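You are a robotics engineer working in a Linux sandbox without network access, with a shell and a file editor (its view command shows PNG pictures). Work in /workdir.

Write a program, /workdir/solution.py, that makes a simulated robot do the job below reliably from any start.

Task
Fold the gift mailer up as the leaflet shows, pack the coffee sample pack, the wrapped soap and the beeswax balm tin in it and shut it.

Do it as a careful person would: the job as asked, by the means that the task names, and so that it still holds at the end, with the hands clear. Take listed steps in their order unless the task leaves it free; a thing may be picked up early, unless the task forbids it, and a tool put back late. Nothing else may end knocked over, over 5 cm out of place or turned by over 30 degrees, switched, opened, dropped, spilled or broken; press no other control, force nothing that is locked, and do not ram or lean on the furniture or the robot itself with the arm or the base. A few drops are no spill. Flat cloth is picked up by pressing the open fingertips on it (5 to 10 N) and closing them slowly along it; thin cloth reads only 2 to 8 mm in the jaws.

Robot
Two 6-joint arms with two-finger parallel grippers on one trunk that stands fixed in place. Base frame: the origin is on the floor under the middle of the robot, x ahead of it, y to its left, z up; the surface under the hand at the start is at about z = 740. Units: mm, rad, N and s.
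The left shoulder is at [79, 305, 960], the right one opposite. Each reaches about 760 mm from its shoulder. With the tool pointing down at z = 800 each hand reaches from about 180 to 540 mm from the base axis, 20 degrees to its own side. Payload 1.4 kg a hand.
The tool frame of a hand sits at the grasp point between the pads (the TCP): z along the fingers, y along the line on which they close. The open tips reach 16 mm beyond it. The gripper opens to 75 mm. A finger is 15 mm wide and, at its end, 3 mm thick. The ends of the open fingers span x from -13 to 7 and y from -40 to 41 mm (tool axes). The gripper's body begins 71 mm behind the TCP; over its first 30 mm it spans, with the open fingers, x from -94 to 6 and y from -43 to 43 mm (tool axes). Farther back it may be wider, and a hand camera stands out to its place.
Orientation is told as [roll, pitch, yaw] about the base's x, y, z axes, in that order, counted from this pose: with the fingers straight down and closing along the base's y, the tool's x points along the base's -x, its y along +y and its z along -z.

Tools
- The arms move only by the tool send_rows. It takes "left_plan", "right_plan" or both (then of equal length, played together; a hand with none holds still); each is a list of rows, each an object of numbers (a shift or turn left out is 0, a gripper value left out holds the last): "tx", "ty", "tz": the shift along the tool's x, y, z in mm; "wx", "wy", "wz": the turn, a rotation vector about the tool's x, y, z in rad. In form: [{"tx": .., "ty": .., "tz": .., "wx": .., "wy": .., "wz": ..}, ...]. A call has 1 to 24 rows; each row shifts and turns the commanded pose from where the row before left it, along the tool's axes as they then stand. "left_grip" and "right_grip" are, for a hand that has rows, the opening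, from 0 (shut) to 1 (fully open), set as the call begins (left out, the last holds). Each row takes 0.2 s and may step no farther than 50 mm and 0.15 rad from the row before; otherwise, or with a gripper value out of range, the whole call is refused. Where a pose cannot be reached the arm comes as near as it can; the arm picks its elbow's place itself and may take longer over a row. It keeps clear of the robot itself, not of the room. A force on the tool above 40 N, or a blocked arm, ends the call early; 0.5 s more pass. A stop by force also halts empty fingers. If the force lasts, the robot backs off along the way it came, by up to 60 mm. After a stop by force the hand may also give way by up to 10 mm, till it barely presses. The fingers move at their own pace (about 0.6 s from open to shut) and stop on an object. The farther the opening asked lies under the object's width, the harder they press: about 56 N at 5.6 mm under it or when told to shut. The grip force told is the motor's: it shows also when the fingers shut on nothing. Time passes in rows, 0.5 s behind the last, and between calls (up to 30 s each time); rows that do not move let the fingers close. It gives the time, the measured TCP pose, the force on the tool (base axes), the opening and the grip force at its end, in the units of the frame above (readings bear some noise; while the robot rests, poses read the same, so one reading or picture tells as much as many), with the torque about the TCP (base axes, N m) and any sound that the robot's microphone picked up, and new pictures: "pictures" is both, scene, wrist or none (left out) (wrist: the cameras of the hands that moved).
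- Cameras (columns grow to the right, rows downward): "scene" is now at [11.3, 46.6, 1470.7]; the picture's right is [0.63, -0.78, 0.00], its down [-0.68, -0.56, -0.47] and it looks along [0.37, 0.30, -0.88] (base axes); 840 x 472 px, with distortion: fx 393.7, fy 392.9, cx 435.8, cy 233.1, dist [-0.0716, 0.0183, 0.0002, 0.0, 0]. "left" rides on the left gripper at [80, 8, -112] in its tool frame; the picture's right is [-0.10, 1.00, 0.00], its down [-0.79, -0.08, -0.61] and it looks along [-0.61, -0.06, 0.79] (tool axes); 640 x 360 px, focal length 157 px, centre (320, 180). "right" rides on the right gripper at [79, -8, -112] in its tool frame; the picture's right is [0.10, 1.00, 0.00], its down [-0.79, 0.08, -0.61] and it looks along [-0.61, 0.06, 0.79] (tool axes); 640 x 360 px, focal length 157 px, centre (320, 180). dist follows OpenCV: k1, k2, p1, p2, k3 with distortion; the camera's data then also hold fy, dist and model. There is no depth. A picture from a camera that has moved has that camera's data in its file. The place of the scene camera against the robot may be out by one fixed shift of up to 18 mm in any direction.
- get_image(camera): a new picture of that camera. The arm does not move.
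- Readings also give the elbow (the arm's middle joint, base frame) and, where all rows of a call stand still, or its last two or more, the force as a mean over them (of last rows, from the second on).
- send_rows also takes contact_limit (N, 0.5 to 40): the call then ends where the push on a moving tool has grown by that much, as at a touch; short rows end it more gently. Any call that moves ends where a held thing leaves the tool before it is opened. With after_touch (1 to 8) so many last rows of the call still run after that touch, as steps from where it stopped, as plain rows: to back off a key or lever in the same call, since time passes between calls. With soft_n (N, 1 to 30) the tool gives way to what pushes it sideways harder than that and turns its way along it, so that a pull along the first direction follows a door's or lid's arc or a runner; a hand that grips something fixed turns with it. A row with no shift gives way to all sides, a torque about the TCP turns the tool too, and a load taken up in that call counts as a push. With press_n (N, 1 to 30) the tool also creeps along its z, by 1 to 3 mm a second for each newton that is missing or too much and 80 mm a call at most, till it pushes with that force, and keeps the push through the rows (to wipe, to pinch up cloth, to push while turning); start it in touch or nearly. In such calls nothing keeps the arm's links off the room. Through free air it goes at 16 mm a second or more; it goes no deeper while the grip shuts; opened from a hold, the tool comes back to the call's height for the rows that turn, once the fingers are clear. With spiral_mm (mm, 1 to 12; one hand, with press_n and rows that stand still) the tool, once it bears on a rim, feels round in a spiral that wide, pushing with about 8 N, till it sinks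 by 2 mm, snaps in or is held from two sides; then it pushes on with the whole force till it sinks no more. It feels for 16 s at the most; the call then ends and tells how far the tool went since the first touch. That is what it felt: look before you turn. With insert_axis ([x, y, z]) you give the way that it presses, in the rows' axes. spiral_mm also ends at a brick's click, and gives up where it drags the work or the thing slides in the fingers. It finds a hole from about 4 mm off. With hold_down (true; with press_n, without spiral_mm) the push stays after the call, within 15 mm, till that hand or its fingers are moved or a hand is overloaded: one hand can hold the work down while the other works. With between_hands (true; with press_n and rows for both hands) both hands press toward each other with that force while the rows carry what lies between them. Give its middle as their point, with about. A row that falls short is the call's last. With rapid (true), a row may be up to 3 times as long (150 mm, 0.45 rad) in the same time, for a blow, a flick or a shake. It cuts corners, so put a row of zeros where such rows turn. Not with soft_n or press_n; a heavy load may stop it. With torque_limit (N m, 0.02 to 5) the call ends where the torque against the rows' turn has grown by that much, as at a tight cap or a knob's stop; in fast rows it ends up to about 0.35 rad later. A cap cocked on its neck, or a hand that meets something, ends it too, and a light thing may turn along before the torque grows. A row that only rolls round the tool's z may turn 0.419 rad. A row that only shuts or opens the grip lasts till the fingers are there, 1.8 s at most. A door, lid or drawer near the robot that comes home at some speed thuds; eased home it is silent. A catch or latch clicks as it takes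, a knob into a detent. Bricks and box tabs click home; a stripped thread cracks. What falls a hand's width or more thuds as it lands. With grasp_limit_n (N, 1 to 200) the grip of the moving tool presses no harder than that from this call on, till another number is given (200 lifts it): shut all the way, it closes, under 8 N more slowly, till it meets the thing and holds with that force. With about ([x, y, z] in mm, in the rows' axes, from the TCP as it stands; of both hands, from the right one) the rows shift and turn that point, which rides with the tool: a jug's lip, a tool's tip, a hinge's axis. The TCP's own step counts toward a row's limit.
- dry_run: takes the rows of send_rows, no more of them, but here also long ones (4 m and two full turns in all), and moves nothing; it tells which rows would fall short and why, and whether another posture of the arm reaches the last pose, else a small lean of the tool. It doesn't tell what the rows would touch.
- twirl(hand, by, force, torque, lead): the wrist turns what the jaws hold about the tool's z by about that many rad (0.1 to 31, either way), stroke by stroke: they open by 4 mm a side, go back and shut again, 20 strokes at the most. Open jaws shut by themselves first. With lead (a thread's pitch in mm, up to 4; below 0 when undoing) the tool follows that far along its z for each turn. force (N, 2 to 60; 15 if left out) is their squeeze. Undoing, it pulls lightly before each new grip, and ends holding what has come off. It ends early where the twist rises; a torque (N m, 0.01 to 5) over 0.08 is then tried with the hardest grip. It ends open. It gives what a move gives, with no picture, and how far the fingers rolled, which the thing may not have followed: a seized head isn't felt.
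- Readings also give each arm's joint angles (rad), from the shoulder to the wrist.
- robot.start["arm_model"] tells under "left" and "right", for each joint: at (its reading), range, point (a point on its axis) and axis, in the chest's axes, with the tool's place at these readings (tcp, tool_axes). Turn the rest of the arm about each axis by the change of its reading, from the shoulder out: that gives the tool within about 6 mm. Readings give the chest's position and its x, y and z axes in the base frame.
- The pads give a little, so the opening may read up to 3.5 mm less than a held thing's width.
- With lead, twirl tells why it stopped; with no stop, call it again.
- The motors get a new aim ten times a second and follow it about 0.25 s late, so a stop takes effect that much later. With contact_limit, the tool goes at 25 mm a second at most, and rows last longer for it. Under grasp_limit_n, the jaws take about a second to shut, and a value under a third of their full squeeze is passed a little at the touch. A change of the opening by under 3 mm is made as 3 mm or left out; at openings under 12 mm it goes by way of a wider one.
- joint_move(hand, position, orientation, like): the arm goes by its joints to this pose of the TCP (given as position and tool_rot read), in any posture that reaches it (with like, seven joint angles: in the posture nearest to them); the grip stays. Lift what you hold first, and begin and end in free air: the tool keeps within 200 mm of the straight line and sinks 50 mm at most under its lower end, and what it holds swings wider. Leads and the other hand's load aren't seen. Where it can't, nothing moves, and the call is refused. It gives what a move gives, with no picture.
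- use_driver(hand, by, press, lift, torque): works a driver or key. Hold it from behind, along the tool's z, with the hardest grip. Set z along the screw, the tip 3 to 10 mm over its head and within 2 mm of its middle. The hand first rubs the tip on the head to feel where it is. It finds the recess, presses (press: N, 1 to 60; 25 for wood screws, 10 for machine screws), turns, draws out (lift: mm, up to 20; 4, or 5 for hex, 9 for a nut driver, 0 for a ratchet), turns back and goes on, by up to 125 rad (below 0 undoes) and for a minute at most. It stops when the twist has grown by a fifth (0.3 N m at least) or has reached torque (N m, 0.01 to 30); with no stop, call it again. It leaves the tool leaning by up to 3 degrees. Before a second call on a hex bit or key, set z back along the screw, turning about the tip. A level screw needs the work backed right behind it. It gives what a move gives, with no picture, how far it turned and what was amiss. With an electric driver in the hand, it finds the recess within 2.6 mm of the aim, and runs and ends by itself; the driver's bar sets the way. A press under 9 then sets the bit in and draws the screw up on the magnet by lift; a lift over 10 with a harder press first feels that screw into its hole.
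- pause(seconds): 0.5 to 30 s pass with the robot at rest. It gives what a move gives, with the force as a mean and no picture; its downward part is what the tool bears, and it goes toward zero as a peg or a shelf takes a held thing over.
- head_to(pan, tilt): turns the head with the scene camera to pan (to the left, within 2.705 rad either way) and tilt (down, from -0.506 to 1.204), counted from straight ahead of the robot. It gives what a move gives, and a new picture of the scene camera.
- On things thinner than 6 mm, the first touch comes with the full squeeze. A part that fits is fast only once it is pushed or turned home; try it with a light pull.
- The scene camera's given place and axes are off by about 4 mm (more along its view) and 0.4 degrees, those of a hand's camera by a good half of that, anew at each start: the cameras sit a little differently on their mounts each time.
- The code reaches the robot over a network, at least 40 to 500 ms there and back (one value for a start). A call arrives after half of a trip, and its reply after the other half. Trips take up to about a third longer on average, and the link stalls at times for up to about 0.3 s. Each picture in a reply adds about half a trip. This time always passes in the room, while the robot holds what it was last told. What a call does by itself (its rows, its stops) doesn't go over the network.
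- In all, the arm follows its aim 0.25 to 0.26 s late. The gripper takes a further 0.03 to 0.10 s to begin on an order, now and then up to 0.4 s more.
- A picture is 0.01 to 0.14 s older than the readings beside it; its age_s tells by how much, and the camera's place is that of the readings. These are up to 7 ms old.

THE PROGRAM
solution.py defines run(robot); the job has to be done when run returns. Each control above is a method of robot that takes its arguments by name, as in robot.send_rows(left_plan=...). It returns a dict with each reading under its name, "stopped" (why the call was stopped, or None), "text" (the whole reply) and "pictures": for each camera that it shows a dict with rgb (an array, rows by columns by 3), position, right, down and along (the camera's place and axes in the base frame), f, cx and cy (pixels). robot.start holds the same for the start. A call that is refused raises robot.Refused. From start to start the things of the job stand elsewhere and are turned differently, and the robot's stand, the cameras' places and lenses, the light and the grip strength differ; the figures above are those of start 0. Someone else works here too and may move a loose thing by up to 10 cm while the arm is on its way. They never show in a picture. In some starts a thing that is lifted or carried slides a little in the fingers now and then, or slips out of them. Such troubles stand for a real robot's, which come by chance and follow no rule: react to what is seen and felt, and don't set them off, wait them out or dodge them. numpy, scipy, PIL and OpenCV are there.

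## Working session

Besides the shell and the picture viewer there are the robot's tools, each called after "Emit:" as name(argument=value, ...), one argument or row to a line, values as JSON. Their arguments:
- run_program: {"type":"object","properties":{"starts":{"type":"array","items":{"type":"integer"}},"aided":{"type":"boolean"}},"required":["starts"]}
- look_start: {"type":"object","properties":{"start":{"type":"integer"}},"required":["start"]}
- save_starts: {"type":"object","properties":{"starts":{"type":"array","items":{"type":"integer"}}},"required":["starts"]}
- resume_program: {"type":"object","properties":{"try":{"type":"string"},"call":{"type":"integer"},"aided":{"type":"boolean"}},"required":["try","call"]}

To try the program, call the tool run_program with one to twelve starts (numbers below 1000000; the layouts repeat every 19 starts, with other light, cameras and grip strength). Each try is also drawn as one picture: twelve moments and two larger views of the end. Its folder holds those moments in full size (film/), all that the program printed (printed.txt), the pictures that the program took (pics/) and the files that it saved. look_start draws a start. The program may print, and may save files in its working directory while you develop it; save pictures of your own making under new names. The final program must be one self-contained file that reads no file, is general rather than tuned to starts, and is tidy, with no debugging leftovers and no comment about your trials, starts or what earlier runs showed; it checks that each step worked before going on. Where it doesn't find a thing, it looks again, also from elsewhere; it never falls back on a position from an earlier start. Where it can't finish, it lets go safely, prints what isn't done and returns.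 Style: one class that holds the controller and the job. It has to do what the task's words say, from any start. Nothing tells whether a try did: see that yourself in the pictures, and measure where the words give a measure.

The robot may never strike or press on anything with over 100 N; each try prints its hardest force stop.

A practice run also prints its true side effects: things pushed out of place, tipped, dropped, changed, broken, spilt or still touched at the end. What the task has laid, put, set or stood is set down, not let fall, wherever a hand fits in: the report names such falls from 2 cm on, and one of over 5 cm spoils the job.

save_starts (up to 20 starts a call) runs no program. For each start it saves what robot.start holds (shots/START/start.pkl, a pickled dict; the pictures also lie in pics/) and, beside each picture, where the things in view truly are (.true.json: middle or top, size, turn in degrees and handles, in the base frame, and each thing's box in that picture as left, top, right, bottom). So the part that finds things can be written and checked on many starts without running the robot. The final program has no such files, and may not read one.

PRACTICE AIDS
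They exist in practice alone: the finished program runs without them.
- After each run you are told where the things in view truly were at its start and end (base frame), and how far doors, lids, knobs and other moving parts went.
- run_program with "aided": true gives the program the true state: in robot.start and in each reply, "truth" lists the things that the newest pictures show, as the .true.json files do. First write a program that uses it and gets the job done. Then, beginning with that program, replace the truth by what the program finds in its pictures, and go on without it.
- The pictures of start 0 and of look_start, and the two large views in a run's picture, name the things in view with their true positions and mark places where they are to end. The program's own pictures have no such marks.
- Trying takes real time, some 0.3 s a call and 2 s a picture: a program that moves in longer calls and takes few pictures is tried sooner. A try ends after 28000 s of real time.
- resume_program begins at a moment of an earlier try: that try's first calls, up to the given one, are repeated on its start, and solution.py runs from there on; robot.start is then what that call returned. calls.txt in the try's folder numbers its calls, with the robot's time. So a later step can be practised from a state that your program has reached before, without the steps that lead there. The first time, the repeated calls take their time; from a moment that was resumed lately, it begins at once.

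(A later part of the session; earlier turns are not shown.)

```bash
cd /workdir && cat src/a_head.py src/b_motion.py src/dev.py
```

```text
"""Folds the gift mailer, packs the three goods and shuts the lid."""
import cv2
import numpy as np
from scipy.spatial.transform import Rotation

HANDS = ('left', 'right')
JOINTS = [0, 1, 3, 4, 5, 6]                          # the readings' third joint is a dummy
STIFFNESS = np.array([80., 80, 80, 10, 10, 10])      # N m per rad
PLATFORM = (155, 880)                                # x and z of the front edge of the robot's own platform
TABLE = 740.
CARD = 2.7
TIP = 16.
UP = np.array([0., 0, 1])

# The blank, in its own frame: x to the right, y towards the lid, z up from the table.
# name: (parent, point on the crease, crease axis, outline)
EAR = [(85.3, 100), (105, 98.5), (130.3, 83.2), (130.3, 55.8), (126, 51.8), (85.3, 51.8)]
WING = [(77.5, 105), (88, 107), (97, 112.5), (106, 122.5), (114, 133.5), (122, 146), (122, 174.8), (77.5, 190.7)]
PANELS = {
    'base': (None, (0, 0), (1, 0), [(-88.2, -49), (88.2, -49), (88.2, 49), (-88.2, 49)]),
    'front wall': ('base', (0, -49), (-1, 0), [(85.3, -49), (85.3, -101.7), (10.3, -101.7), (7.2, -94.5), (0, -91.5),
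                                               (-7.2, -94.5), (-10.3, -101.7), (-85.3, -101.7), (-85.3, -49)]),
    'back wall': ('base', (0, 49), (1, 0), [(85.3, 49), (85.3, 101.9), (-85.3, 101.9), (-85.3, 49)]),
    'lid': ('back wall', (0, 101.9), (1, 0), [(78, 101.9), (78, 196.8), (-78, 196.8), (-78, 101.9)]),
    'tuck flap': ('lid', (0, 196.8), (1, 0), [(73, 196.8), (73, 227), (70, 235), (63, 241), (54, 243.7), (-54, 243.7),
                                              (-63, 241), (-70, 235), (-73, 227), (-73, 196.8)]),
}
for _side, _s in (('left', -1), ('right', 1)):
    for _name, _parent, _x, _outline in (
            ('front ear', 'front wall', 85, [(x, -y) for x, y in EAR]),
            ('back ear', 'back wall', 85, EAR),
            ('lid wing', 'lid', 77.5, WING),
            ('outer wall', 'base', 88.2, [(88.2, -49.8), (141.4, -49.8), (141.4, 49.8), (88.2, 49.8)]),
            ('wall top', _side + ' outer wall', 141.4, [(141.4, -45.8), (148.1, -45.5), (148.1, 45.5), (141.4, 45.8)]),
            ('inner wall', _side + ' wall top', 148.1, [(148.1, -45.5), (200, -43.2), (200, 43.2), (148.1, 45.5)])):
        PANELS[_side + ' ' + _name] = (_parent, (_s * _x, 0), (0, -_s), [(_s * x, y) for x, y in _outline])

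# Spheres (link, x, y, z, radius) round the arm in its neutral posture, from the TCP, for keeping the arms apart.
NEUTRAL = np.array([0, 0, np.pi / 2, np.pi / 2, np.pi / 2, 0])
SPHERES = np.array([
    [5, -91, 0, 123, 8], [5, -42, -1, 122, 4], [5, 44, 0, 156, 34], [5, 12, 47, 2, 6], [5, 21, 47, 27, 3],
    [5, -1, 59, 59, 7], [5, 59, 67, 59, 3], [5, 88, 57, 57, 9], [5, -1, 30, 94, 2], [5, 93, 15, 96, 5],
    [5, 10, -36, -18, 7], [5, -9, -33, 9, 5], [5, 9, -65, 61, 4], [5, 37, -47, 50, 5], [5, 86, -59, 60, 9],
    [5, 6, -40, 88, 2], [5, 89, -23, 74, 8], [4, 85, -1, 164, 30], [3, 115, -1, 161, 32], [3, 113, -1, 183, 33],
    [3, 53, -1, 224, 48], [2, 57, 23, 247, 26], [2, 41, -1, 236, 45], [2, -14, -6, 225, 28], [2, -64, 4, 234, 29],
    [2, -153, -3, 240, 26]], float)


def vec(*v):
    return np.array(v, float)


def rotation(axis, angle):
    """Rotation matrix about a unit axis, by an angle in rad."""
    k = np.array([[0, -axis[2], axis[1]], [axis[2], 0, -axis[0]], [-axis[1], axis[0], 0]])
    return np.eye(3) + np.sin(angle) * k + (1 - np.cos(angle)) * k @ k


def yawed(degrees):
    return rotation(UP, np.radians(degrees))


def rotvec(matrix):
    return Rotation.from_matrix(matrix).as_rotvec()


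def attitude(camera, lean_x=0., lean_y=0.):
    """Axes of a tool that points down, its camera towards that bearing, its top leaning so along x and y (degrees)."""
    lean = Rotation.from_rotvec(np.radians([-lean_y, lean_x, 0])).as_matrix()
    return lean @ yawed(camera) @ np.diag([1., -1, -1])


def panel_frames(angles):
    """Rotation and shift that take each panel from the flat blank to where these crease angles put it."""
    frames = {'base': (np.eye(3), np.zeros(3))}
    for name, (parent, point, axis, _) in PANELS.items():
        if parent:
            turn, shift = frames[parent]
            pivot = vec(*point, CARD / 2)
            fold = rotation(vec(*axis, 0), np.radians(angles.get(name, 0.)))
            frames[name] = turn @ fold, shift + turn @ (pivot - fold @ pivot)
    return frames


class Unfinished(Exception):
    """A step that could not be done."""


class MailerJob:
    """Drives the arms and does the job. Poses are those of a fingertip, in the frame of the mailer's base."""

    def __init__(self, robot):
        self.robot = robot
        self.reading = robot.start
        self.chain = {hand: self.read_chain(robot.start['arm_model'][hand]) for hand in HANDS}
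        for hand in HANDS:
            self.chain[hand]['neutral'] = self.forward(hand, NEUTRAL)
        self.offset = {hand: np.zeros(6) for hand in HANDS}     # true joint angles less their readings
        self.aim = {hand: self.joints(hand) for hand in HANDS}  # commanded joint angles
        self.box = np.zeros(3)                                  # x, y and yaw (degrees) of the mailer
        self.clicks = 0
        self.angles = {name: 0. for name in PANELS if name != 'base'}

    # ---- Kinematics

    def read_chain(self, model):
        chest = vec(0, 0, self.reading['chest position'][2])
        axes = np.array(model['axis'], float)[JOINTS]
        u, _, v = np.linalg.svd(np.array(model['tool_axes']).T)
        return dict(at=np.array(model['at'])[JOINTS], limits=np.array(model['range'])[JOINTS],
                    points=np.array(model['point'])[JOINTS] + chest, tcp=np.array(model['tcp']) + chest,
                    axes=axes / np.linalg.norm(axes, axis=1)[:, None], tool=u @ v)

    def forward(self, hand, q):
        """TCP, tool axes, and a point on and the direction of every joint axis."""
        chain = self.chain[hand]
        turn, shift, points, axes = np.eye(3), np.zeros(3), [], []
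        for point, axis, change in zip(chain['points'], chain['axes'], q - chain['at']):
            points.append(turn @ point + shift)
            axes.append(turn @ axis)
            step = rotation(axis, change)
            turn, shift = turn @ step, shift + turn @ (point - step @ point)
        return turn @ chain['tcp'] + shift, turn @ chain['tool'], np.array(points), np.array(axes)

    def inverse(self, hand, tcp, tool):
        """Joint angles for a pose, elbow up, and how many degrees are left to the nearest limit (below 0: too far)."""
        origin, _, points, axes = self.chain[hand]['neutral']
        middle = vec(points[5, 0], points[0, 1], points[4, 2])          # where the last two axes meet
        wrist = tcp - tool @ ((origin - middle) * (-1, 1, -1)) - points[0]
        bearing = np.arctan2(wrist[1], wrist[0])
        back = rotation(UP, -bearing)
        wrist, tool = back @ wrist + points[0], back @ tool
        pitch, swing = np.arctan2(-tool[0, 2], -tool[2, 2]), np.arcsin(tool[1, 2])
        spin = rotation(vec(1, 0, 0), -swing) @ rotation(vec(0, 1, 0), -pitch) @ tool
        flat = lambda v: complex(v[2], v[0])
        upper, fore = flat(points[2] - points[1]), flat(points[3] - points[2])
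        span = flat(wrist - points[1]) - flat(middle - points[3]) * np.exp(1j * pitch)
        cosine = (abs(span) ** 2 - abs(upper) ** 2 - abs(fore) ** 2) / (2 * abs(upper) * abs(fore))
        elbow = np.arccos(np.clip(cosine, -1, 1)) - np.angle(fore / upper)
        shoulder = np.angle(span / (upper + fore * np.exp(1j * elbow)))
        q = NEUTRAL + vec(bearing * axes[0, 2], shoulder, elbow, pitch - shoulder - elbow, swing * axes[4, 0],
                          np.arctan2(-spin[0, 1], spin[1, 1]) * axes[5, 2])
        limits = self.chain[hand]['limits']
        return q, min(np.degrees(np.minimum(q - limits[:, 0], limits[:, 1] - q).min()), 200 * (.98 - cosine))

    def joints(self, hand):
        """The joint angles, from the finer reading of the tool's pose."""
        tool = Rotation.from_euler('xyz', self.reading[hand + '_tool_rot']).as_matrix() @ np.diag([-1., 1, -1])
        return self.inverse(hand, np.array(self.reading[hand + '_position']), tool)[0]

    def spheres(self, hand, q):
        origin, _, points, axes = self.chain[hand]['neutral']
        turn, shift, centres = np.eye(3), np.zeros(3), np.zeros((len(SPHERES), 3))
        for link, (point, axis, change) in enumerate(zip(points, axes, q - NEUTRAL)):
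            step = rotation(axis, change)
            turn, shift = turn @ step, shift + turn @ (point - step @ point)
            mine = SPHERES[:, 0] == link
            centres[mine] = (origin + SPHERES[mine, 1:4]) @ turn.T + shift
        return centres

    def arm_gap(self, left, right):
        distance = np.linalg.norm(self.spheres('left', left)[:, None] - self.spheres('right', right), axis=2)
        return (distance - SPHERES[:, 4] - SPHERES[:, 4][:, None]).min()

    def platform_gap(self, hand, q):
        centres = self.spheres(hand, q)
        return (np.linalg.norm(np.maximum(centres[:, [0, 2]] - PLATFORM, 0), axis=1) - SPHERES[:, 4]).min()

    def to_world(self, point):
        return vec(*self.box[:2], TABLE) + np.asarray(point, float) @ yawed(self.box[2]).T

    def to_box(self, point):
        return (np.asarray(point, float) - vec(*self.box[:2], TABLE)) @ yawed(self.box[2])

    def tip(self, hand, pad=0.):
        """Where the fingertip truly is; pad is its distance from the middle, along the tool's y."""
        tcp, tool, _, _ = self.forward(hand, self.joints(hand) + self.offset[hand])
        return self.to_box(tcp + tool @ vec(0, pad, TIP))

    def force(self, hand):
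        return np.array(self.reading[hand + '_force']) @ yawed(self.box[2])

    def solve(self, hand, point, tool, force=(0, 0, 0), pad=0.):
        """The command under which the soft arm has its fingertip at the point while it pushes with the force."""
        tip, tool = self.to_world(point), yawed(self.box[2]) @ tool
        q, room = self.inverse(hand, tip - tool @ vec(0, pad, TIP), tool)
        _, _, points, axes = self.forward(hand, q)
        torque = np.cross(axes, tip - points) @ (yawed(self.box[2]) @ vec(*force)) / 1000
        give = torque / STIFFNESS
        excess = max(np.linalg.norm(give @ np.cross(axes, tip - points)) / 120, np.linalg.norm(give @ axes) / .34)
        q = q - self.offset[hand] + give / max(excess, 1)      # a larger lag would count as a blocked arm
        limits = self.chain[hand]['limits']
        if room < 0 or (q < limits[:, 0]).any() or (q > limits[:, 1]).any():
            raise Unfinished(f'the {hand} hand cannot reach {np.round(tip)}')
        return q

    # ---- Motion

    def play(self, paths, step=40., grips=None, **options):
        """Takes the hands together through lists of joint commands. Tells whether they got through."""
        rows = {hand: [] for hand in paths}
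        for index in range(max(map(len, paths.values()))):
            goals = {hand: path[min(index, len(path) - 1)] for hand, path in paths.items()}
            count = max(self.rows_needed(hand, goal, step) for hand, goal in goals.items())
            for hand, goal in goals.items():
                poses = [self.forward(hand, q)[:2] for q in np.linspace(self.aim[hand], goal, count + 1)]
                for (here, tool), (there, next_tool) in zip(poses, poses[1:]):
                    values = np.r_[tool.T @ (there - here), rotvec(tool.T @ next_tool)]
                    rows[hand].append(dict(zip(('tx', 'ty', 'tz', 'wx', 'wy', 'wz'), map(float, values))))
                self.aim[hand] = goal
        options.update({hand + '_grip': float(opening) / 75 for hand, opening in (grips or {}).items()})
        for first in range(0, max(map(len, rows.values())), 24):
            plans = {hand + '_plan': plan[first:first + 24] for hand, plan in rows.items()}
            self.send(**plans, **options)
            if self.reading['stopped'] or 'out of reach' in self.reading['text']:
                self.aim.update({hand: self.joints(hand) for hand in paths})
                return False
        return True

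    def rows_needed(self, hand, goal, step):
        poses = [self.forward(hand, q)[:2] for q in np.linspace(self.aim[hand], goal, 7)]
        need = max(max(np.linalg.norm(b[0] - a[0]) / step, np.linalg.norm(rotvec(a[1].T @ b[1])) / .14)
                   for a, b in zip(poses, poses[1:]))
        return max(1, int(np.ceil(6 * need)))

    def move(self, hand, *ways, pad=0., grip=None, **options):
        """One hand goes through ways of (point, tool axes[, force]); grip is an opening in mm."""
        path = [self.solve(hand, *way, pad=pad) for way in ways]
        grips = None if grip is None else {hand: grip}
        for _ in range(5):
            if self.play({hand: path}, grips=grips, **options):
                return
            if 'held thing' not in str(self.reading['stopped']) and _:
                break
            path = path[np.argmin(np.linalg.norm(np.array(path) - self.aim[hand], axis=1)):]
        raise Unfinished(f'the {hand} arm was stopped')

    def steer(self, hand, point, tool, force=(0, 0, 0), pad=0., within=1.5, most=3., tries=3, **options):
        """Goes to a pose, then makes up for what the soft arm falls short by, with so many newtons at most."""
        extra = np.zeros(3)
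        for _ in range(tries):
            self.move(hand, (point, tool, force + extra), pad=pad, **options)
            error = point - self.tip(hand, pad)
            if np.linalg.norm(error) < within:
                break
            _, _, points, axes = self.forward(hand, self.joints(hand))
            levers = np.cross(axes, self.to_world(point) - points) @ yawed(self.box[2])
            extra += np.linalg.solve(levers.T @ (levers / STIFFNESS[:, None]) / 1000, error)
            extra *= min(1, most / np.linalg.norm(extra))
        return error

    def grip(self, hand, opening, limit=200):
        """Opens or shuts the fingers while the arm rests. Tells the opening reached."""
        self.send(**{hand + '_plan': [{}] * 3, hand + '_grip': opening / 75}, grasp_limit_n=limit)
        return self.reading[hand + '_opening']

    def send(self, **call):
        self.note(self.robot.send_rows(**call))

    def note(self, reply):
        self.reading = reply
        self.clicks += reply['text'].count('click')
        if reply['stopped']:
            self.aim = {hand: self.joints(hand) for hand in HANDS}

    def wait(self, seconds):
        self.note(self.robot.pause(seconds=seconds))

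import pickle, base64
np.set_printoptions(precision=1, suppress=True, linewidth=200)
OFF17={'left':np.radians([.43,-1.3,1.55,-1.1,1.88,1.2]),'right':np.radians([-.18,.16,.74,-.93,.42,1.48])}
class Counter:
    def __init__(s,r,n=0): s.r=r;s.n=n;s.start=r.start;s.Refused=r.Refused;s.truth=r.start.get('truth',[]);s.log=[]
    def __getattr__(s,k):
        f=getattr(s.r,k)
        def g(**kw):
            d=f(**kw);s.n+=1;s.truth=d.get('truth',s.truth)
            x=[l for l in d['text'].split('\n') if not l.startswith(('t:','left_','right_','chest','head','stops so far')) and 'joints allow' not in l and 'picture' not in l and 'camera' not in l]
            if x and k!='get_image': print('!!',x)
            return d
        return g
def short(n): return ''.join(w[0] for w in n.split())
class Dev(MailerJob):
    quiet=False;clicks=0
    def T(s): return {t['name'].replace('gift mailer ',''):t for t in s.robot.truth}
    def tstr(s):
        T=s.T();m=T.get('gift mailer')
        return (f"box {m['centre'][0]:.0f},{m['centre'][1]:.0f},{m['yaw']:.0f}"+(f" tilt {m['tilt']}" if m['tilt'] else '')+' ' if m else '')+' '.join(f"{short(n)}={T[n]['now']:.0f}" for n in PANELS if n in T and abs(T[n]['now'])>=1.5)
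    def cheat(s):
        T=s.T();PV={n:PANELS[n][1] for n in('front wall','back wall','left outer wall','right outer wall') if n in T}
        A=np.array([(0,0)]+list(PV.values()),float);B=np.array([T['gift mailer']['centre'][:2]]+[T[n]['pivot'][:2] for n in PV],float)
        a=A-A.mean(0);c=B-B.mean(0)
        y=np.degrees(np.arctan2((a[:,0]*c[:,1]-a[:,1]*c[:,0]).sum(),(a*c).sum())) if len(A)>3 else T['gift mailer']['yaw']
        s.box=np.r_[B.mean(0)-yawed(y)[:2,:2]@A.mean(0),y]
        for n in s.angles:
            if n in T: s.angles[n]=T[n]['now']
    def move(s,hand,*ways,say=False,**kw):
        try:
            MailerJob.move(s,hand,*ways,**kw)
        finally:
            if say and not s.quiet: print(f"{s.robot.n} {hand[0]} to {np.array(ways[-1][0],float)} at {s.tip(hand,kw.get('pad',0))} F {s.force(hand).round()} op {s.reading[hand+'_opening']:.0f} gap {s.arm_gap(s.aim['left'],s.aim['right']):.0f}",s.tstr())
    def steer(s,hand,*a,**k):
        e=MailerJob.steer(s,hand,*a,**k)
        if not s.quiet: print(' steer',np.array(a[0],float),'err',e)
        return e
    def pic(s,cam='scene',tag=''):
        d=s.robot.get_image(camera=cam);s.robot.log.append((tag,dict(s.reading,**d)));return d
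    def check(s,name):
        st={k:v for k,v in s.__dict__.items() if k not in('robot','reading')}
        pickle.dump((s.robot.n,st),open(f'ck_{name}.pkl','wb'));print('checkpoint',name,s.robot.n,s.tstr())
def run(robot):
    if STATE:
        n,st=pickle.loads(base64.b64decode(STATE));j=Dev.__new__(Dev);j.__dict__.update(st);j.robot=Counter(robot,n);j.reading=robot.start
        for h in HANDS: j.chain[h]['neutral']=j.forward(h,NEUTRAL)
    else: j=Dev(Counter(robot))
    try: main(j)
    except Unfinished as e: print('UNFINISHED',e)
    finally: pickle.dump(j.robot.log,open('log.pkl','wb'))
```

```bash
cd /workdir && cat x/common.py x/close.py
```

```text
def homes(j):
    b=j.box.copy();j.box=vec(0,0,0)
    j.play({'left':[j.solve('left',(300,420,240),attitude(200,-20,-8))],'right':[j.solve('right',(300,-330,240),attitude(180,-20,0))]});j.box=b
def rad(a): return np.radians(a)
def edge_grip(j,hand,P,att,lim=18,N=15,w=68):
    """P: point 7 inside the crease; att(a): attitude with +y pad inner"""
    j.move(hand,(P+[0,0,50],att(-3)),(P+[0,0,3],att(-3)),pad=j.sg*w/2,grip=w,step=25,grasp_limit_n=200,say=False)
    M=P-att(-3)[:,1]*j.sg*w/2
    j.move(hand,(M,att(-3),(0,0,-N)),step=8,say=False)
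    j.move(hand,(M,att(-3),(0,0,-N)),grip=0,grasp_limit_n=lim,say=False);j.wait(.6)
    w=j.reading[hand+'_opening'];print('edge grip',w,j.reading[hand+'_grip_force']);return w
def rock(j,hand,P,att,top=48,N=18,sg=1,hold=4,**kw):
    j.sg=sg;w=edge_grip(j,hand,P,att,**kw);P=j.tip(hand,sg*w/2);P[2]=CARD
    j.move(hand,*[(P,att(a),(0,0,-N)) for a in np.linspace(-3,top,16)[1:]],pad=sg*w/2,say=False);j.pic();print(' rocked',j.tstr(),j.reading[hand+'_opening'])
    if hold: j.wait(hold)
    j.move(hand,(P+[0,0,1],att(top)),pad=sg*w/2,grip=72,grasp_limit_n=200,say=False)
    j.move(hand,(P+[0,0,30],att(top)),(P+[0,0,70],att(0)),pad=sg*w/2,say=False);j.pic();print(' rest',j.tstr());j.cheat()

def arm_bearing(hand,w): return np.degrees(np.arctan2(w[1]-(300 if hand=='left' else -300),w[0]-60))
def reaching(j,hand,p):
    w=j.to_world(p);b=arm_bearing(hand,w);r=np.hypot(w[0]-60,w[1]-(300 if hand=='left' else -300))
    l=np.clip((r-420)/5,5,45);b-=j.box[2]
    return attitude(b+(180 if l<30 else 90 if hand=='left' else -90),-l*np.cos(rad(b)),-l*np.sin(rad(b)))
def park(j,hand,z=200):
    b=j.box.copy();j.box=vec(0,0,0)
    q=j.solve('left',(300,420,240),attitude(200,-20,-8)) if hand=='left' else j.solve('right',(300,-330,240),attitude(180,-20,0))
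    j.box=b;j.play({hand:[q]})
def spin(j,goal,N=6):
    C=vec(0,45,0)
    for it in range(5):
        j.cheat();b0=j.box.copy();g=np.array(goal,float);c0=j.to_world(C)[:2];j.box=g;c1=j.to_world(C)[:2];j.box=b0
        d=(g[2]-b0[2]+180)%360-180
        if abs(d)<6 and np.linalg.norm(c1-c0)<15: return
        n=np.ceil(abs(d)/65+1e-6);d/=n;c1=c0+(c1-c0)/n
        G=np.array([(x,y,CARD) for x in range(-190,191,10) for y in range(-90,235,10)],float)
        m=np.zeros((600,600),np.uint8)
        for P in PANELS.values(): cv2.fillPoly(m,[np.int32(np.array(P[3])+300)],1)
        m=cv2.erode(m,np.ones((25,25),np.uint8));G=G[m[G[:,1].astype(int)+300,G[:,0].astype(int)+300]>0]
        u=yawed(90-b0[2]-d/2)[:,0];v=np.cross(UP,u)
        P={h:G[np.argmin(np.linalg.norm(G-C-s*u*125,axis=1))] for h,s in(('left',1),('right',-1))}
        def at(f):
            y=b0[2]+f*d;return np.r_[c0+f*(c1-c0)-(yawed(y)@C)[:2],y]
        R={h:reaching(j,h,P[h]) for h in HANDS}
        j.play({h:[j.solve(h,P[h]+[0,0,z],R[h]) for z in(70,4)] for h in HANDS},grips={h:0 for h in HANDS})
        j.play({h:[j.solve(h,P[h],R[h],(0,0,-N))] for h in HANDS},step=8)
        path={h:[] for h in HANDS}
        for f in np.linspace(0,1,10):
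            for h in HANDS:
                j.box=at(f+.01);w=j.to_world(P[h]);j.box=at(f);v=j.to_box(w)-P[h];v*=.6*N/np.linalg.norm(v)
                path[h].append(j.solve(h,P[h],yawed(-f*d)@R[h] if 0 else reaching(j,h,P[h]),(v[0],v[1],-N)))
        j.play(path,step=15);print('spin',P,[j.tip(h)-P[h] for h in HANDS],'want',j.box,end=' ')
        j.play({h:[j.solve(h,P[h]+[0,0,z],reaching(j,h,P[h])) for z in(4,70)] for h in HANDS},step=20);homes(j);j.pic();print(j.tstr())
def hold(j,hand,P,R,N=22,back=0,side=0):
    P=vec(*P,CARD);j.held=(hand,P,R)
    j.move(hand,(P+[0,-70,170],R),(P+[0,0,90]-R[:,2]*back,R),(P+[0,0,18],R),grip=0,say=False)
    j.move(hand,(P+[0,0,2],R),(P,R,(0,0,-4)),(P,R,(side,0,-N)),step=8)
def unhold(j,back=0):
    hand,P,R=j.held
    j.move(hand,(P,R,(0,0,-4)),(P+[0,0,4],R),(P+[0,0,6]-R[:,2]*back,R),(P+[0,0,90]-R[:,2]*back,R),(P+[0,-70,170],R),step=25,say=False)
def arc(pivot,out,cam):
    pivot=vec(*pivot,1.35);out=vec(*out,0)
    def way(a,r,lean,F=0,dz=0):
        c,s=np.cos(rad(a)),np.sin(rad(a))
        return pivot+r*(c*out+s*UP)+dz*UP,attitude(cam,*(lean*out[:2])),F*(c*UP-s*out)
    return way
def carry(j,goal,hand='left',cam=180):
    j.cheat();a=j.angles['front wall'] if j.angles['front wall']>60 else 86
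    P=arc((-35 if cam==180 else 35,-49),(0,-1),0)(a,24,0)[0];R=attitude(cam,0,a-90)
    j.move(hand,(P+[0,0,190],R),(P+[0,0,50],R),(P,R),grip=40,say=False)
    j.move(hand,(P,R),grip=0,grasp_limit_n=25,say=False);j.wait(.8);print('pinch',j.reading[hand+'_opening'])
    b0=j.box.copy();path=[]
    for f in np.linspace(0,1,8):
        j.box=b0+f*(np.array(goal)-b0);path.append(j.solve(hand,P+[0,0,3*(f<1)],R))
    j.play({hand:path},step=25)
    j.move(hand,(P,R),grip=40,grasp_limit_n=200,say=False);j.move(hand,(P+[0,0,60],R),(P+[0,-30,190],R),say=False)
def hands(s): return ('right','left') if s>0 else ('left','right')
def A(s,lx,ly): return attitude(270,s*lx,-ly)
def rock_side(j,s,hand,top=40):
    j.cheat()
    # tool y is along -x of the box when the camera looks to the front
    sg=-1 if (A(s,0,0)[:,1]@vec(s,0,0))>0 else 1
    rock(j,hand,vec(s*141.5,-31,CARD),lambda a:rotation(vec(0,1,0),-s*rad(a))@A(s,0,8),top=top,sg=sg,w=68,hold=3)
def ear_way(j,s,e):
    def way(th,g,lx,ly,F=0,dz=0,r=34):
        y=e*50.5;c,n=np.cos(rad(th)),np.sin(rad(th))
        return vec(s*(85+r*c+g*n),y-e*(r*n-g*c),11+dz),A(s,lx,ly),F*vec(-s*n,-e*c,0)
    return way
def ears(j,s):
    h,o=hands(s);j.cheat()
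    hold(j,o,(-s*30,-3),A(-s,12,27),N=16)
    w=ear_way(j,s,-1)
    def go(*ways):
        j.move(h,*ways,step=12,say=False);j.pic(h);print(j.tip(h)-ways[-1][0],j.force(h).round(),j.tstr())
    j.move(h,w(0,30,48,7,dz=90),w(0,30,48,7),grip=0,step=30,say=False)
    j.move(h,w(0,19,48,9),w(30,9,48,12,.7),w(60,5,45,15,1),step=12,say=False)
    go(w(90,4,42,15,1.1),w(115,6,42,15,1.2),w(137,8,42,15,1.3));j.wait(5)
    j.move(h,w(115,6,42,15,1),w(85,6,42,15),w(60,12,45,15),w(40,12,45,15,r=60),step=25,say=False)
    w=ear_way(j,s,1)
    j.move(h,w(0,-10,48,8,dz=5,r=75),w(0,26,48,5,r=70),w(0,26,48,5),step=30,say=False)
    j.move(h,w(0,13,48,5),w(30,8,48,12,.7),w(60,7,45,22,1),step=12,say=False)
    go(w(90,4,42,30,1.1,r=33),w(115,4,40,34,1.3,r=32),w(140,5,40,36,1.5,r=32));j.wait(5)
    j.move(h,w(115,4,40,32,1,r=32),w(85,6,42,30,r=32),w(60,14,45,25),w(40,14,45,20,r=60),w(40,14,45,20,dz=80,r=80),step=25,say=False)
    unhold(j);homes(j);j.pic();print(j.tstr())
def chain(s,al,be,ga,r,out=0):
    e=lambda a:vec(s*np.cos(rad(a)),0,np.sin(rad(a)));p=al+be+ga
    return vec(s*88.2,0,1.35)+53.2*e(al)+6.7*e(al+be)+r*e(p)+out*e(p-90)
def chain_way(s,al,be,ga,r,k=.0022):
    M=lambda a:k*min(a,14+.4*(a-14))*1000
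    P=chain(s,al,be,ga,r,2);a=(P-chain(s,0,0,0,-59.9))*(s,0,1);b=(P-chain(s,al,be,ga,0))*(s,0,1)
    f=np.linalg.solve([[-a[2],a[0]],[-b[2],b[0]]],[M(al),M(ga)]) if be+ga>20 else (0,.3)
    return P,vec(s*f[0],0,f[1])
def lift_flap(j,s,N=9.5):
    h,o=hands(s);j.cheat()
    hold(j,o,(-s*30,-3),A(-s,12,27),N=16,side=s*3.5)
    sg=1 if A(s,0,0)[:,1]@vec(s,0,0)>0 else -1     # +pad is outward
    y=vec(0,-15,0);X=lambda x,z:vec(s*x,0,z)+y;F=lambda x,z:vec(s*x,0,z)
    R=A(s,15,4);pad=20*sg
    def way(a,t,n,r=110): c,z=np.cos(rad(a)),np.sin(rad(a));return X(88.2+r*c,r*z),A(s,15,4+a/6),F(-t*c-n*z,-t*z+n*c)
    j.move(h,(X(210,90),R),(X(210,4),R),grip=40,pad=pad,step=30,say=False)
    j.move(h,(X(210,1),R,F(0,-3)),(X(200,1),R,F(-5,-3)),(X(200,1),R,F(-N,-2.5)),pad=pad,step=8);x0=j.tip(h,pad)[0]
    for ways in ([(X(200,2),R,F(-N,-.5)),way(4,N,.3),way(9,N,.5),way(16,N-1,.5,109),way(26,N-2,.3,107)],):
        j.move(h,*ways,pad=pad,step=8,say=False);j.pic(h);print(j.tip(h,pad)-ways[-1][0],j.force(h).round(),j.tstr()[:16],j.tstr().split('rbe')[-1] if s>0 else j.tstr())
    j.wait(2);p=j.tip(h,pad)
    j.move(h,(X(s*p[0]+10,p[2]),A(s,15,12)),(X(215,p[2]),A(s,15,15)),(X(255,130),A(s,25,15)),pad=pad,step=25,say=False);j.pic(h);print(j.tstr())
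    unhold(j);homes(j);j.pic()
def roll(j,s):
    h,o=hands(s);sg=1 if A(s,0,0)[:,1]@vec(s,0,0)>0 else -1
    y=vec(0,-22,0);X=lambda x,z:vec(s*x,0,z)+y;F=lambda x,z:vec(s*x,0,z)
    def W(al,fi,r,lx,ly,n,t=0): p=rad(al+fi);return chain(s,al,fi*.7,fi*.3,r,2)+(0,-18,0),A(s,lx,ly),F(-n*np.sin(p)+t*np.cos(p),n*np.cos(p)+t*np.sin(p))
    def go(*w,**k): j.move(h,*w,say=False,**k);j.pic(h);print(j.tip(h,k.get('pad',0))-w[-1][0],j.force(h).round(),j.reading[h+'_opening'],j.tstr().split('lfe')[0],j.tstr().split('lbe')[-1])
    j.move(h,(X(235,130),A(s,30,15)),(X(230,40),A(s,35,15)),(X(215,10),A(s,45,15)),pad=-3*sg,grip=0,step=30,say=False)
    go((X(182,10),A(s,45,15)),W(20,26,36,45,15,.7),W(50,28,38,42,18,1),W(75,30,38,35,28,1.2),W(90,35,36,32,34,1.8),pad=-3*sg,step=15)
    go(W(90,55,35,28,38,2.7),pad=-28*sg,grip=50,step=10)
    go(W(90,75,35,26,40,3.5),W(90,92,35,22,40,3.7,.5),pad=-28*sg,step=10)
    roll2(j,s)
def roll2(j,s):
    h,o=hands(s);sg=1 if A(s,0,0)[:,1]@vec(s,0,0)>0 else -1;F=lambda x,z:vec(s*x,0,z)
    def go(*w,**k): j.move(h,*w,say=False,**k);j.pic(h);print(j.tip(h,k.get('pad',0))-w[-1][0],j.force(h).round(),j.reading[h+'_opening'],j.tstr().split('lfe')[0],j.tstr().split('lbe')[-1])
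    for op,x,z,l,n in((46,94,34,10,4.5),(39,92,25,3,4.5),(28,91,15,0,4.5)):
        go((vec(s*x,(15-z)*.6,z),A(s,l,40),F(-1,-n)),pad=op/2*sg,grip=op,step=8)
    j.move(h,(vec(s*85,0,10),A(s,0,40),F(0,-5)),grip=0,grasp_limit_n=20,step=8);j.wait(1);j.wallx=j.tip(h)[0];j.pic(h);print(j.tstr(),j.reading[h+'_opening'],j.reading[h+'_grip_force'])
    j.move(h,(vec(s*85,0,14),A(s,0,40)),grip=24,grasp_limit_n=200,say=False);j.pic(h);print(j.tstr())
def lid_way(s,a,b=None,x=60,back=0):
    d,lean=(110,55) if s>0 else (92,64)
    T=lambda a:rotation(vec(1,0,0),rad(a-90));R=T(b or a)@attitude(0,-s*lean,0)
    return vec(0,49,1.35)+T(a)@vec(-s*x,0,d)-R[:,2]*back,R
def hold_lid(j,s,top=93,N=6):
    h,o=hands(s);a=j.angles['back wall']
    j.move(o,lid_way(s,a,93,back=100),lid_way(s,a,90),grip=66,step=30,say=False)
    j.move(o,lid_way(s,top-5,top),step=15,say=False)
    j.move(o,lid_way(s,top),grip=0,grasp_limit_n=200,say=False);j.wait(.5)
    j.move(o,lid_way(s,top)+(vec(0,0,-N),),step=8);j.pic(o);print(j.tstr())
def free_lid(j,s):
    h,o=hands(s)
    j.move(o,lid_way(s,92),grip=60,say=False);j.move(o,lid_way(s,92,back=100),say=False)
def seat(j,s):
    h,o=hands(s);F=lambda n:vec(0,.25*n,-n);R=A(s,0,35)
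    for dx,n in ((-2.5,14),(-5,18),(0,18)):
        P=vec(j.wallx+s*dx,-20,56)
        j.move(h,(P+(0,-5,20),R),say=False);j.move(h,(P+(0,0,8),R),grip=0,say=False)
        j.move(h,(P,R,F(2)),(P,R,F(n)),step=8,say=False);t=j.reading['text'];j.wait(.5);j.pic(h);print(n,j.tip(h),j.tstr())
        t+=j.reading['text'];j.move(h,(P,R,F(2)),(P+(0,-5,20),R),step=12,say=False)
        if 'click' in t: break
    j.move(h,(vec(s*120,-60,150),R),(vec(s*200,-40,200),A(s,10,30)),say=False)
def expect(j,**k):
    for n in j.angles:
        if short(n) in k: j.angles[n]=k[short(n)]
def spring(j,h,P):
    _,_,pts,ax=j.forward(h,j.joints(h));L=np.cross(ax,j.to_world(P)-pts)@yawed(j.box[2])
    return np.linalg.inv(L.T@(L/STIFFNESS[:,None])/1000)
def fold(j,h,way,angles,axis,hold=None,pad=0,most=3.5,extra=None,share=1,cam=None,**k):
    o=[x for x in HANDS if x!=h][0];extra=np.zeros(3) if extra is None else extra;last=angles[0]
    for a in angles:
        P,R,F=way(a);extra=rotation(axis,rad(a-last))@extra;last=a
        p={h:[j.solve(h,P,R,F+extra,pad=pad)]}
        if hold: p[o]=[j.solve(o,hold[0],hold[1],hold[2]-share*(F+extra)*(1,1,0))]
        for _ in range(3):
            if j.play(p,step=12,**k): break
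        e=P-j.tip(h,pad);j.pic(cam or h);print(a,'err',e,'F',F+extra,'hold',j.tip(o)-hold[0] if hold else '',' '.join(t for t in j.tstr().split() if t[0] not in'rl' or t[:2] in('l=',) or t[:3] in('rlw','llw')))
        extra=extra+.8*spring(j,h,P)@e;extra*=min(1,most/np.linalg.norm(extra))
    return extra
def tuck_way(s,t,lid=0,r=30,x=40,back=0,lean=48,bw=90):
    Ra,sh=panel_frames({'back wall':bw,'lid':lid,'tuck flap':t})['tuck flap']
    R=rotation(vec(1,0,0),rad(bw+lid+t-90))@attitude(90+90*s,-s*lean,0)
    return Ra@vec(-s*x,196.8+r,1.35)+sh-R[:,2]*back,R
def take_tuck(j,s,N=6):
    h,o=hands(s);t=j.angles['tuck flap'];l=j.angles['lid']+j.angles['back wall']-90
    j.move(o,tuck_way(s,t,l,back=90),grip=50,step=30);j.steer(o,*tuck_way(s,t,l,r=24),step=20)
    j.grip(o,0);j.wait(.5);P,R=tuck_way(s,t,0,r=24)
    j.steer(o,P,R,vec(0,0,-N),step=8,within=3);j.pic(o);print(j.tstr(),j.reading[o+'_opening']);j.cheat()
    return P,R,vec(0,0,-N)
def drop_tuck(j,s,hold):
    h,o=hands(s);P,R,_=hold
    j.move(o,(P,R));j.grip(o,40);j.move(o,(P-R[:,2]*90,R))
def wing(j,s,hold,top=150,z=98,r=31,lean=60):
    h,o=hands(s)
    def W(w,g=4,F=None,r=r):
        c,n=np.cos(rad(w)),np.sin(rad(w));F=1.5+w/90 if F is None else F
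        return vec(s*(77.5+r*c+g*n),48-r*n+g*c,z),yawed(-s*np.clip(w-110,0,40)/2)@attitude(90-90*s,s*(lean+np.clip(w-100,0,40)*.3),0),F*vec(-s*n,-c,0)
    P,R,_=W(0,20)
    j.move(h,(P-R[:,2]*70,R),(P,R),grip=0,step=30);j.steer(h,W(0,14)[0],R)
    fold(j,h,W,[8,20,35,50,65,80,95,110,125,138,top,top],vec(0,0,-s),hold);j.wait(4)
    j.move(h,W(125,F=1.5),W(100,F=.3),W(85,8,0),W(85,20,0),step=15)
    j.move(hands(s)[1],hold);j.move(h,(W(85,20)[0]-R[:,2]*60,R),step=30);j.pic(h);print(j.tstr())
def on(panel,ang,x,y,g=0):
    Ra,sh=panel_frames(dict({'back wall':90},**ang))[panel];return Ra@vec(x,y,-g)+sh,Ra[:,2]
def duet(j,steps,most=3,extra=None,cam='right',reps=3,within=3.5,hold=None,**k):
    """steps: list of {hand:(P,R,F)}"""
    extra=extra or {h:np.zeros(3) for h in HANDS}
    for st in steps:
      for rep in range(reps):
        p={h:[j.solve(h,P,R,F+extra[h])] for h,(P,R,F) in st.items()};worst=0
        if hold: p[hold[0]]=[j.solve(hold[0],hold[1],hold[2],hold[3]-sum(F+extra[h] for h,(P,R,F) in st.items())*(1,1,0))]
        for _ in range(3):
            if j.play(p,step=12,**k): break
        j.pic(cam);out=[]
        for h,(P,R,F) in st.items():
            e=P-j.tip(h);worst=max(worst,np.linalg.norm(e));out+=[h[0],e,F+extra[h]];extra[h]=extra[h]+.7*spring(j,h,P)@e;extra[h]*=min(1,most/max(1e-6,np.linalg.norm(extra[h])))
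        print(*out,' '.join(t for t in j.tstr().split() if t[0] not in'rl' or t[:2] in('l=',) or t[:3] in('rlw','llw')))
        if worst<within: break
    return extra
def corner(l,t,phi,w,N=0,M=0,up=0,slack=0,x=0,lean=42):
    """middle between the tips when both touch the corner"""
    T=rotation(vec(1,0,0),rad(phi));C,nl=on('lid',{'lid':l},x,196.8+1.35);nt=rotation(vec(1,0,0),rad(t))@nl
    rho=(w-slack)*np.cos(rad(l-phi))/np.sin(rad(t)) if t>90 else (w-slack)*np.cos(rad(l-phi))
    front=C+rho*np.cross(nt,vec(1,0,0))
    return front+T@vec(0,w/2,2+up),T@attitude(0,lean,0),N*nt+M*nl
def crease_tuck(j,hold,top=118,w=36):
    W=lambda t,up=0,F=None:corner(2,t,4,w,min(1.5+(t-25)/10,2.9+t/45) if F is None else F,up=up,slack=5 if t<100 else 2,x=25)
    P,R,_=W(22);P=P+(0,16,4);j.move('right',(P+[80,0,5],R),(P,R),grip=w,step=25);j.steer('right',P-(0,6,0),R)
    duet(j,[{'right':W(t)} for t in(30,40,50,60,70,80,90,100,110,top,top)],hold=('left',*hold),within=2.5);j.wait(3)
    j.move('right',W(95,F=2.5),W(70,F=.3),W(58,8,0),step=15);j.move('left',hold)
    P,R,_=W(58,14);j.move('right',(P,R),(P+[90,0,20],R),step=30);j.pic('right');print(j.tstr())
def shut(j,w=32):
    j.cheat();t=j.angles['tuck flap']
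    j.move('left',(vec(-190,30,190),attitude(180,-50,0)));park(j,'left');j.move('right',(vec(130,-10,235),attitude(0,42,-10)))
    P,R,_=corner(0,t,4,w,up=14,slack=5);j.move('right',(P+[60,0,20],R),(P,R),grip=w,step=25);j.steer('right',P,R);j.pic('right');j.cheat()
    j.check('ready');shut2(j)
def shut2(j,w=32):
    S=[(3,78,4,.8,0,4),(6,88,4,2,0,3),(10,97,4,3,0,1),(16,102,6,3.3,.5,0),(24,104,10,3.5,1,0),(34,107,15,3.7,1.5,0),(44,110,20,4,2,0),(52,112,25,4.2,2.2,0),(58,113,28,4.2,2.4,0),(63,113,30,4.2,2.4,0),(68,111,32,4,2.4,0),(71,108,33,3.7,2.4,0)]
    x=duet(j,[{'right':corner(l,t,p,w,N,M,slack=k)} for l,t,p,N,M,k in S],most=2.5,reps=2,within=4)
    P0=j.tip('right',-w/2);print('rear tip',P0)
    def rear(l,phi,F):
        P,n=on('lid',{'lid':l},0,101.9+70,4);R=rotation(vec(1,0,0),rad(phi))@attitude(0,42,0);return P,R,F*(.5*n-.5*UP)
    j.move('right',rear(71,15,3),pad=-22,grip=44,step=8);j.pic('right');print(j.tstr())
    for l in(77,84,90): j.steer('right',*rear(l,0,3.5),pad=-22,step=8,tries=2);j.pic('right');print(j.tstr())
    j.move('right',rear(91,0,10),pad=-22,step=8);j.wait(8);j.pic('right');print(j.tstr())
    P,R,_=rear(90,0,0);j.move('right',(P,R),(P+[0,0,20],R),(P+[60,0,90],R),pad=-22,step=12);j.pic('right');print(j.tstr())
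    homes(j);j.wait(10);j.pic();print(j.tstr())
```

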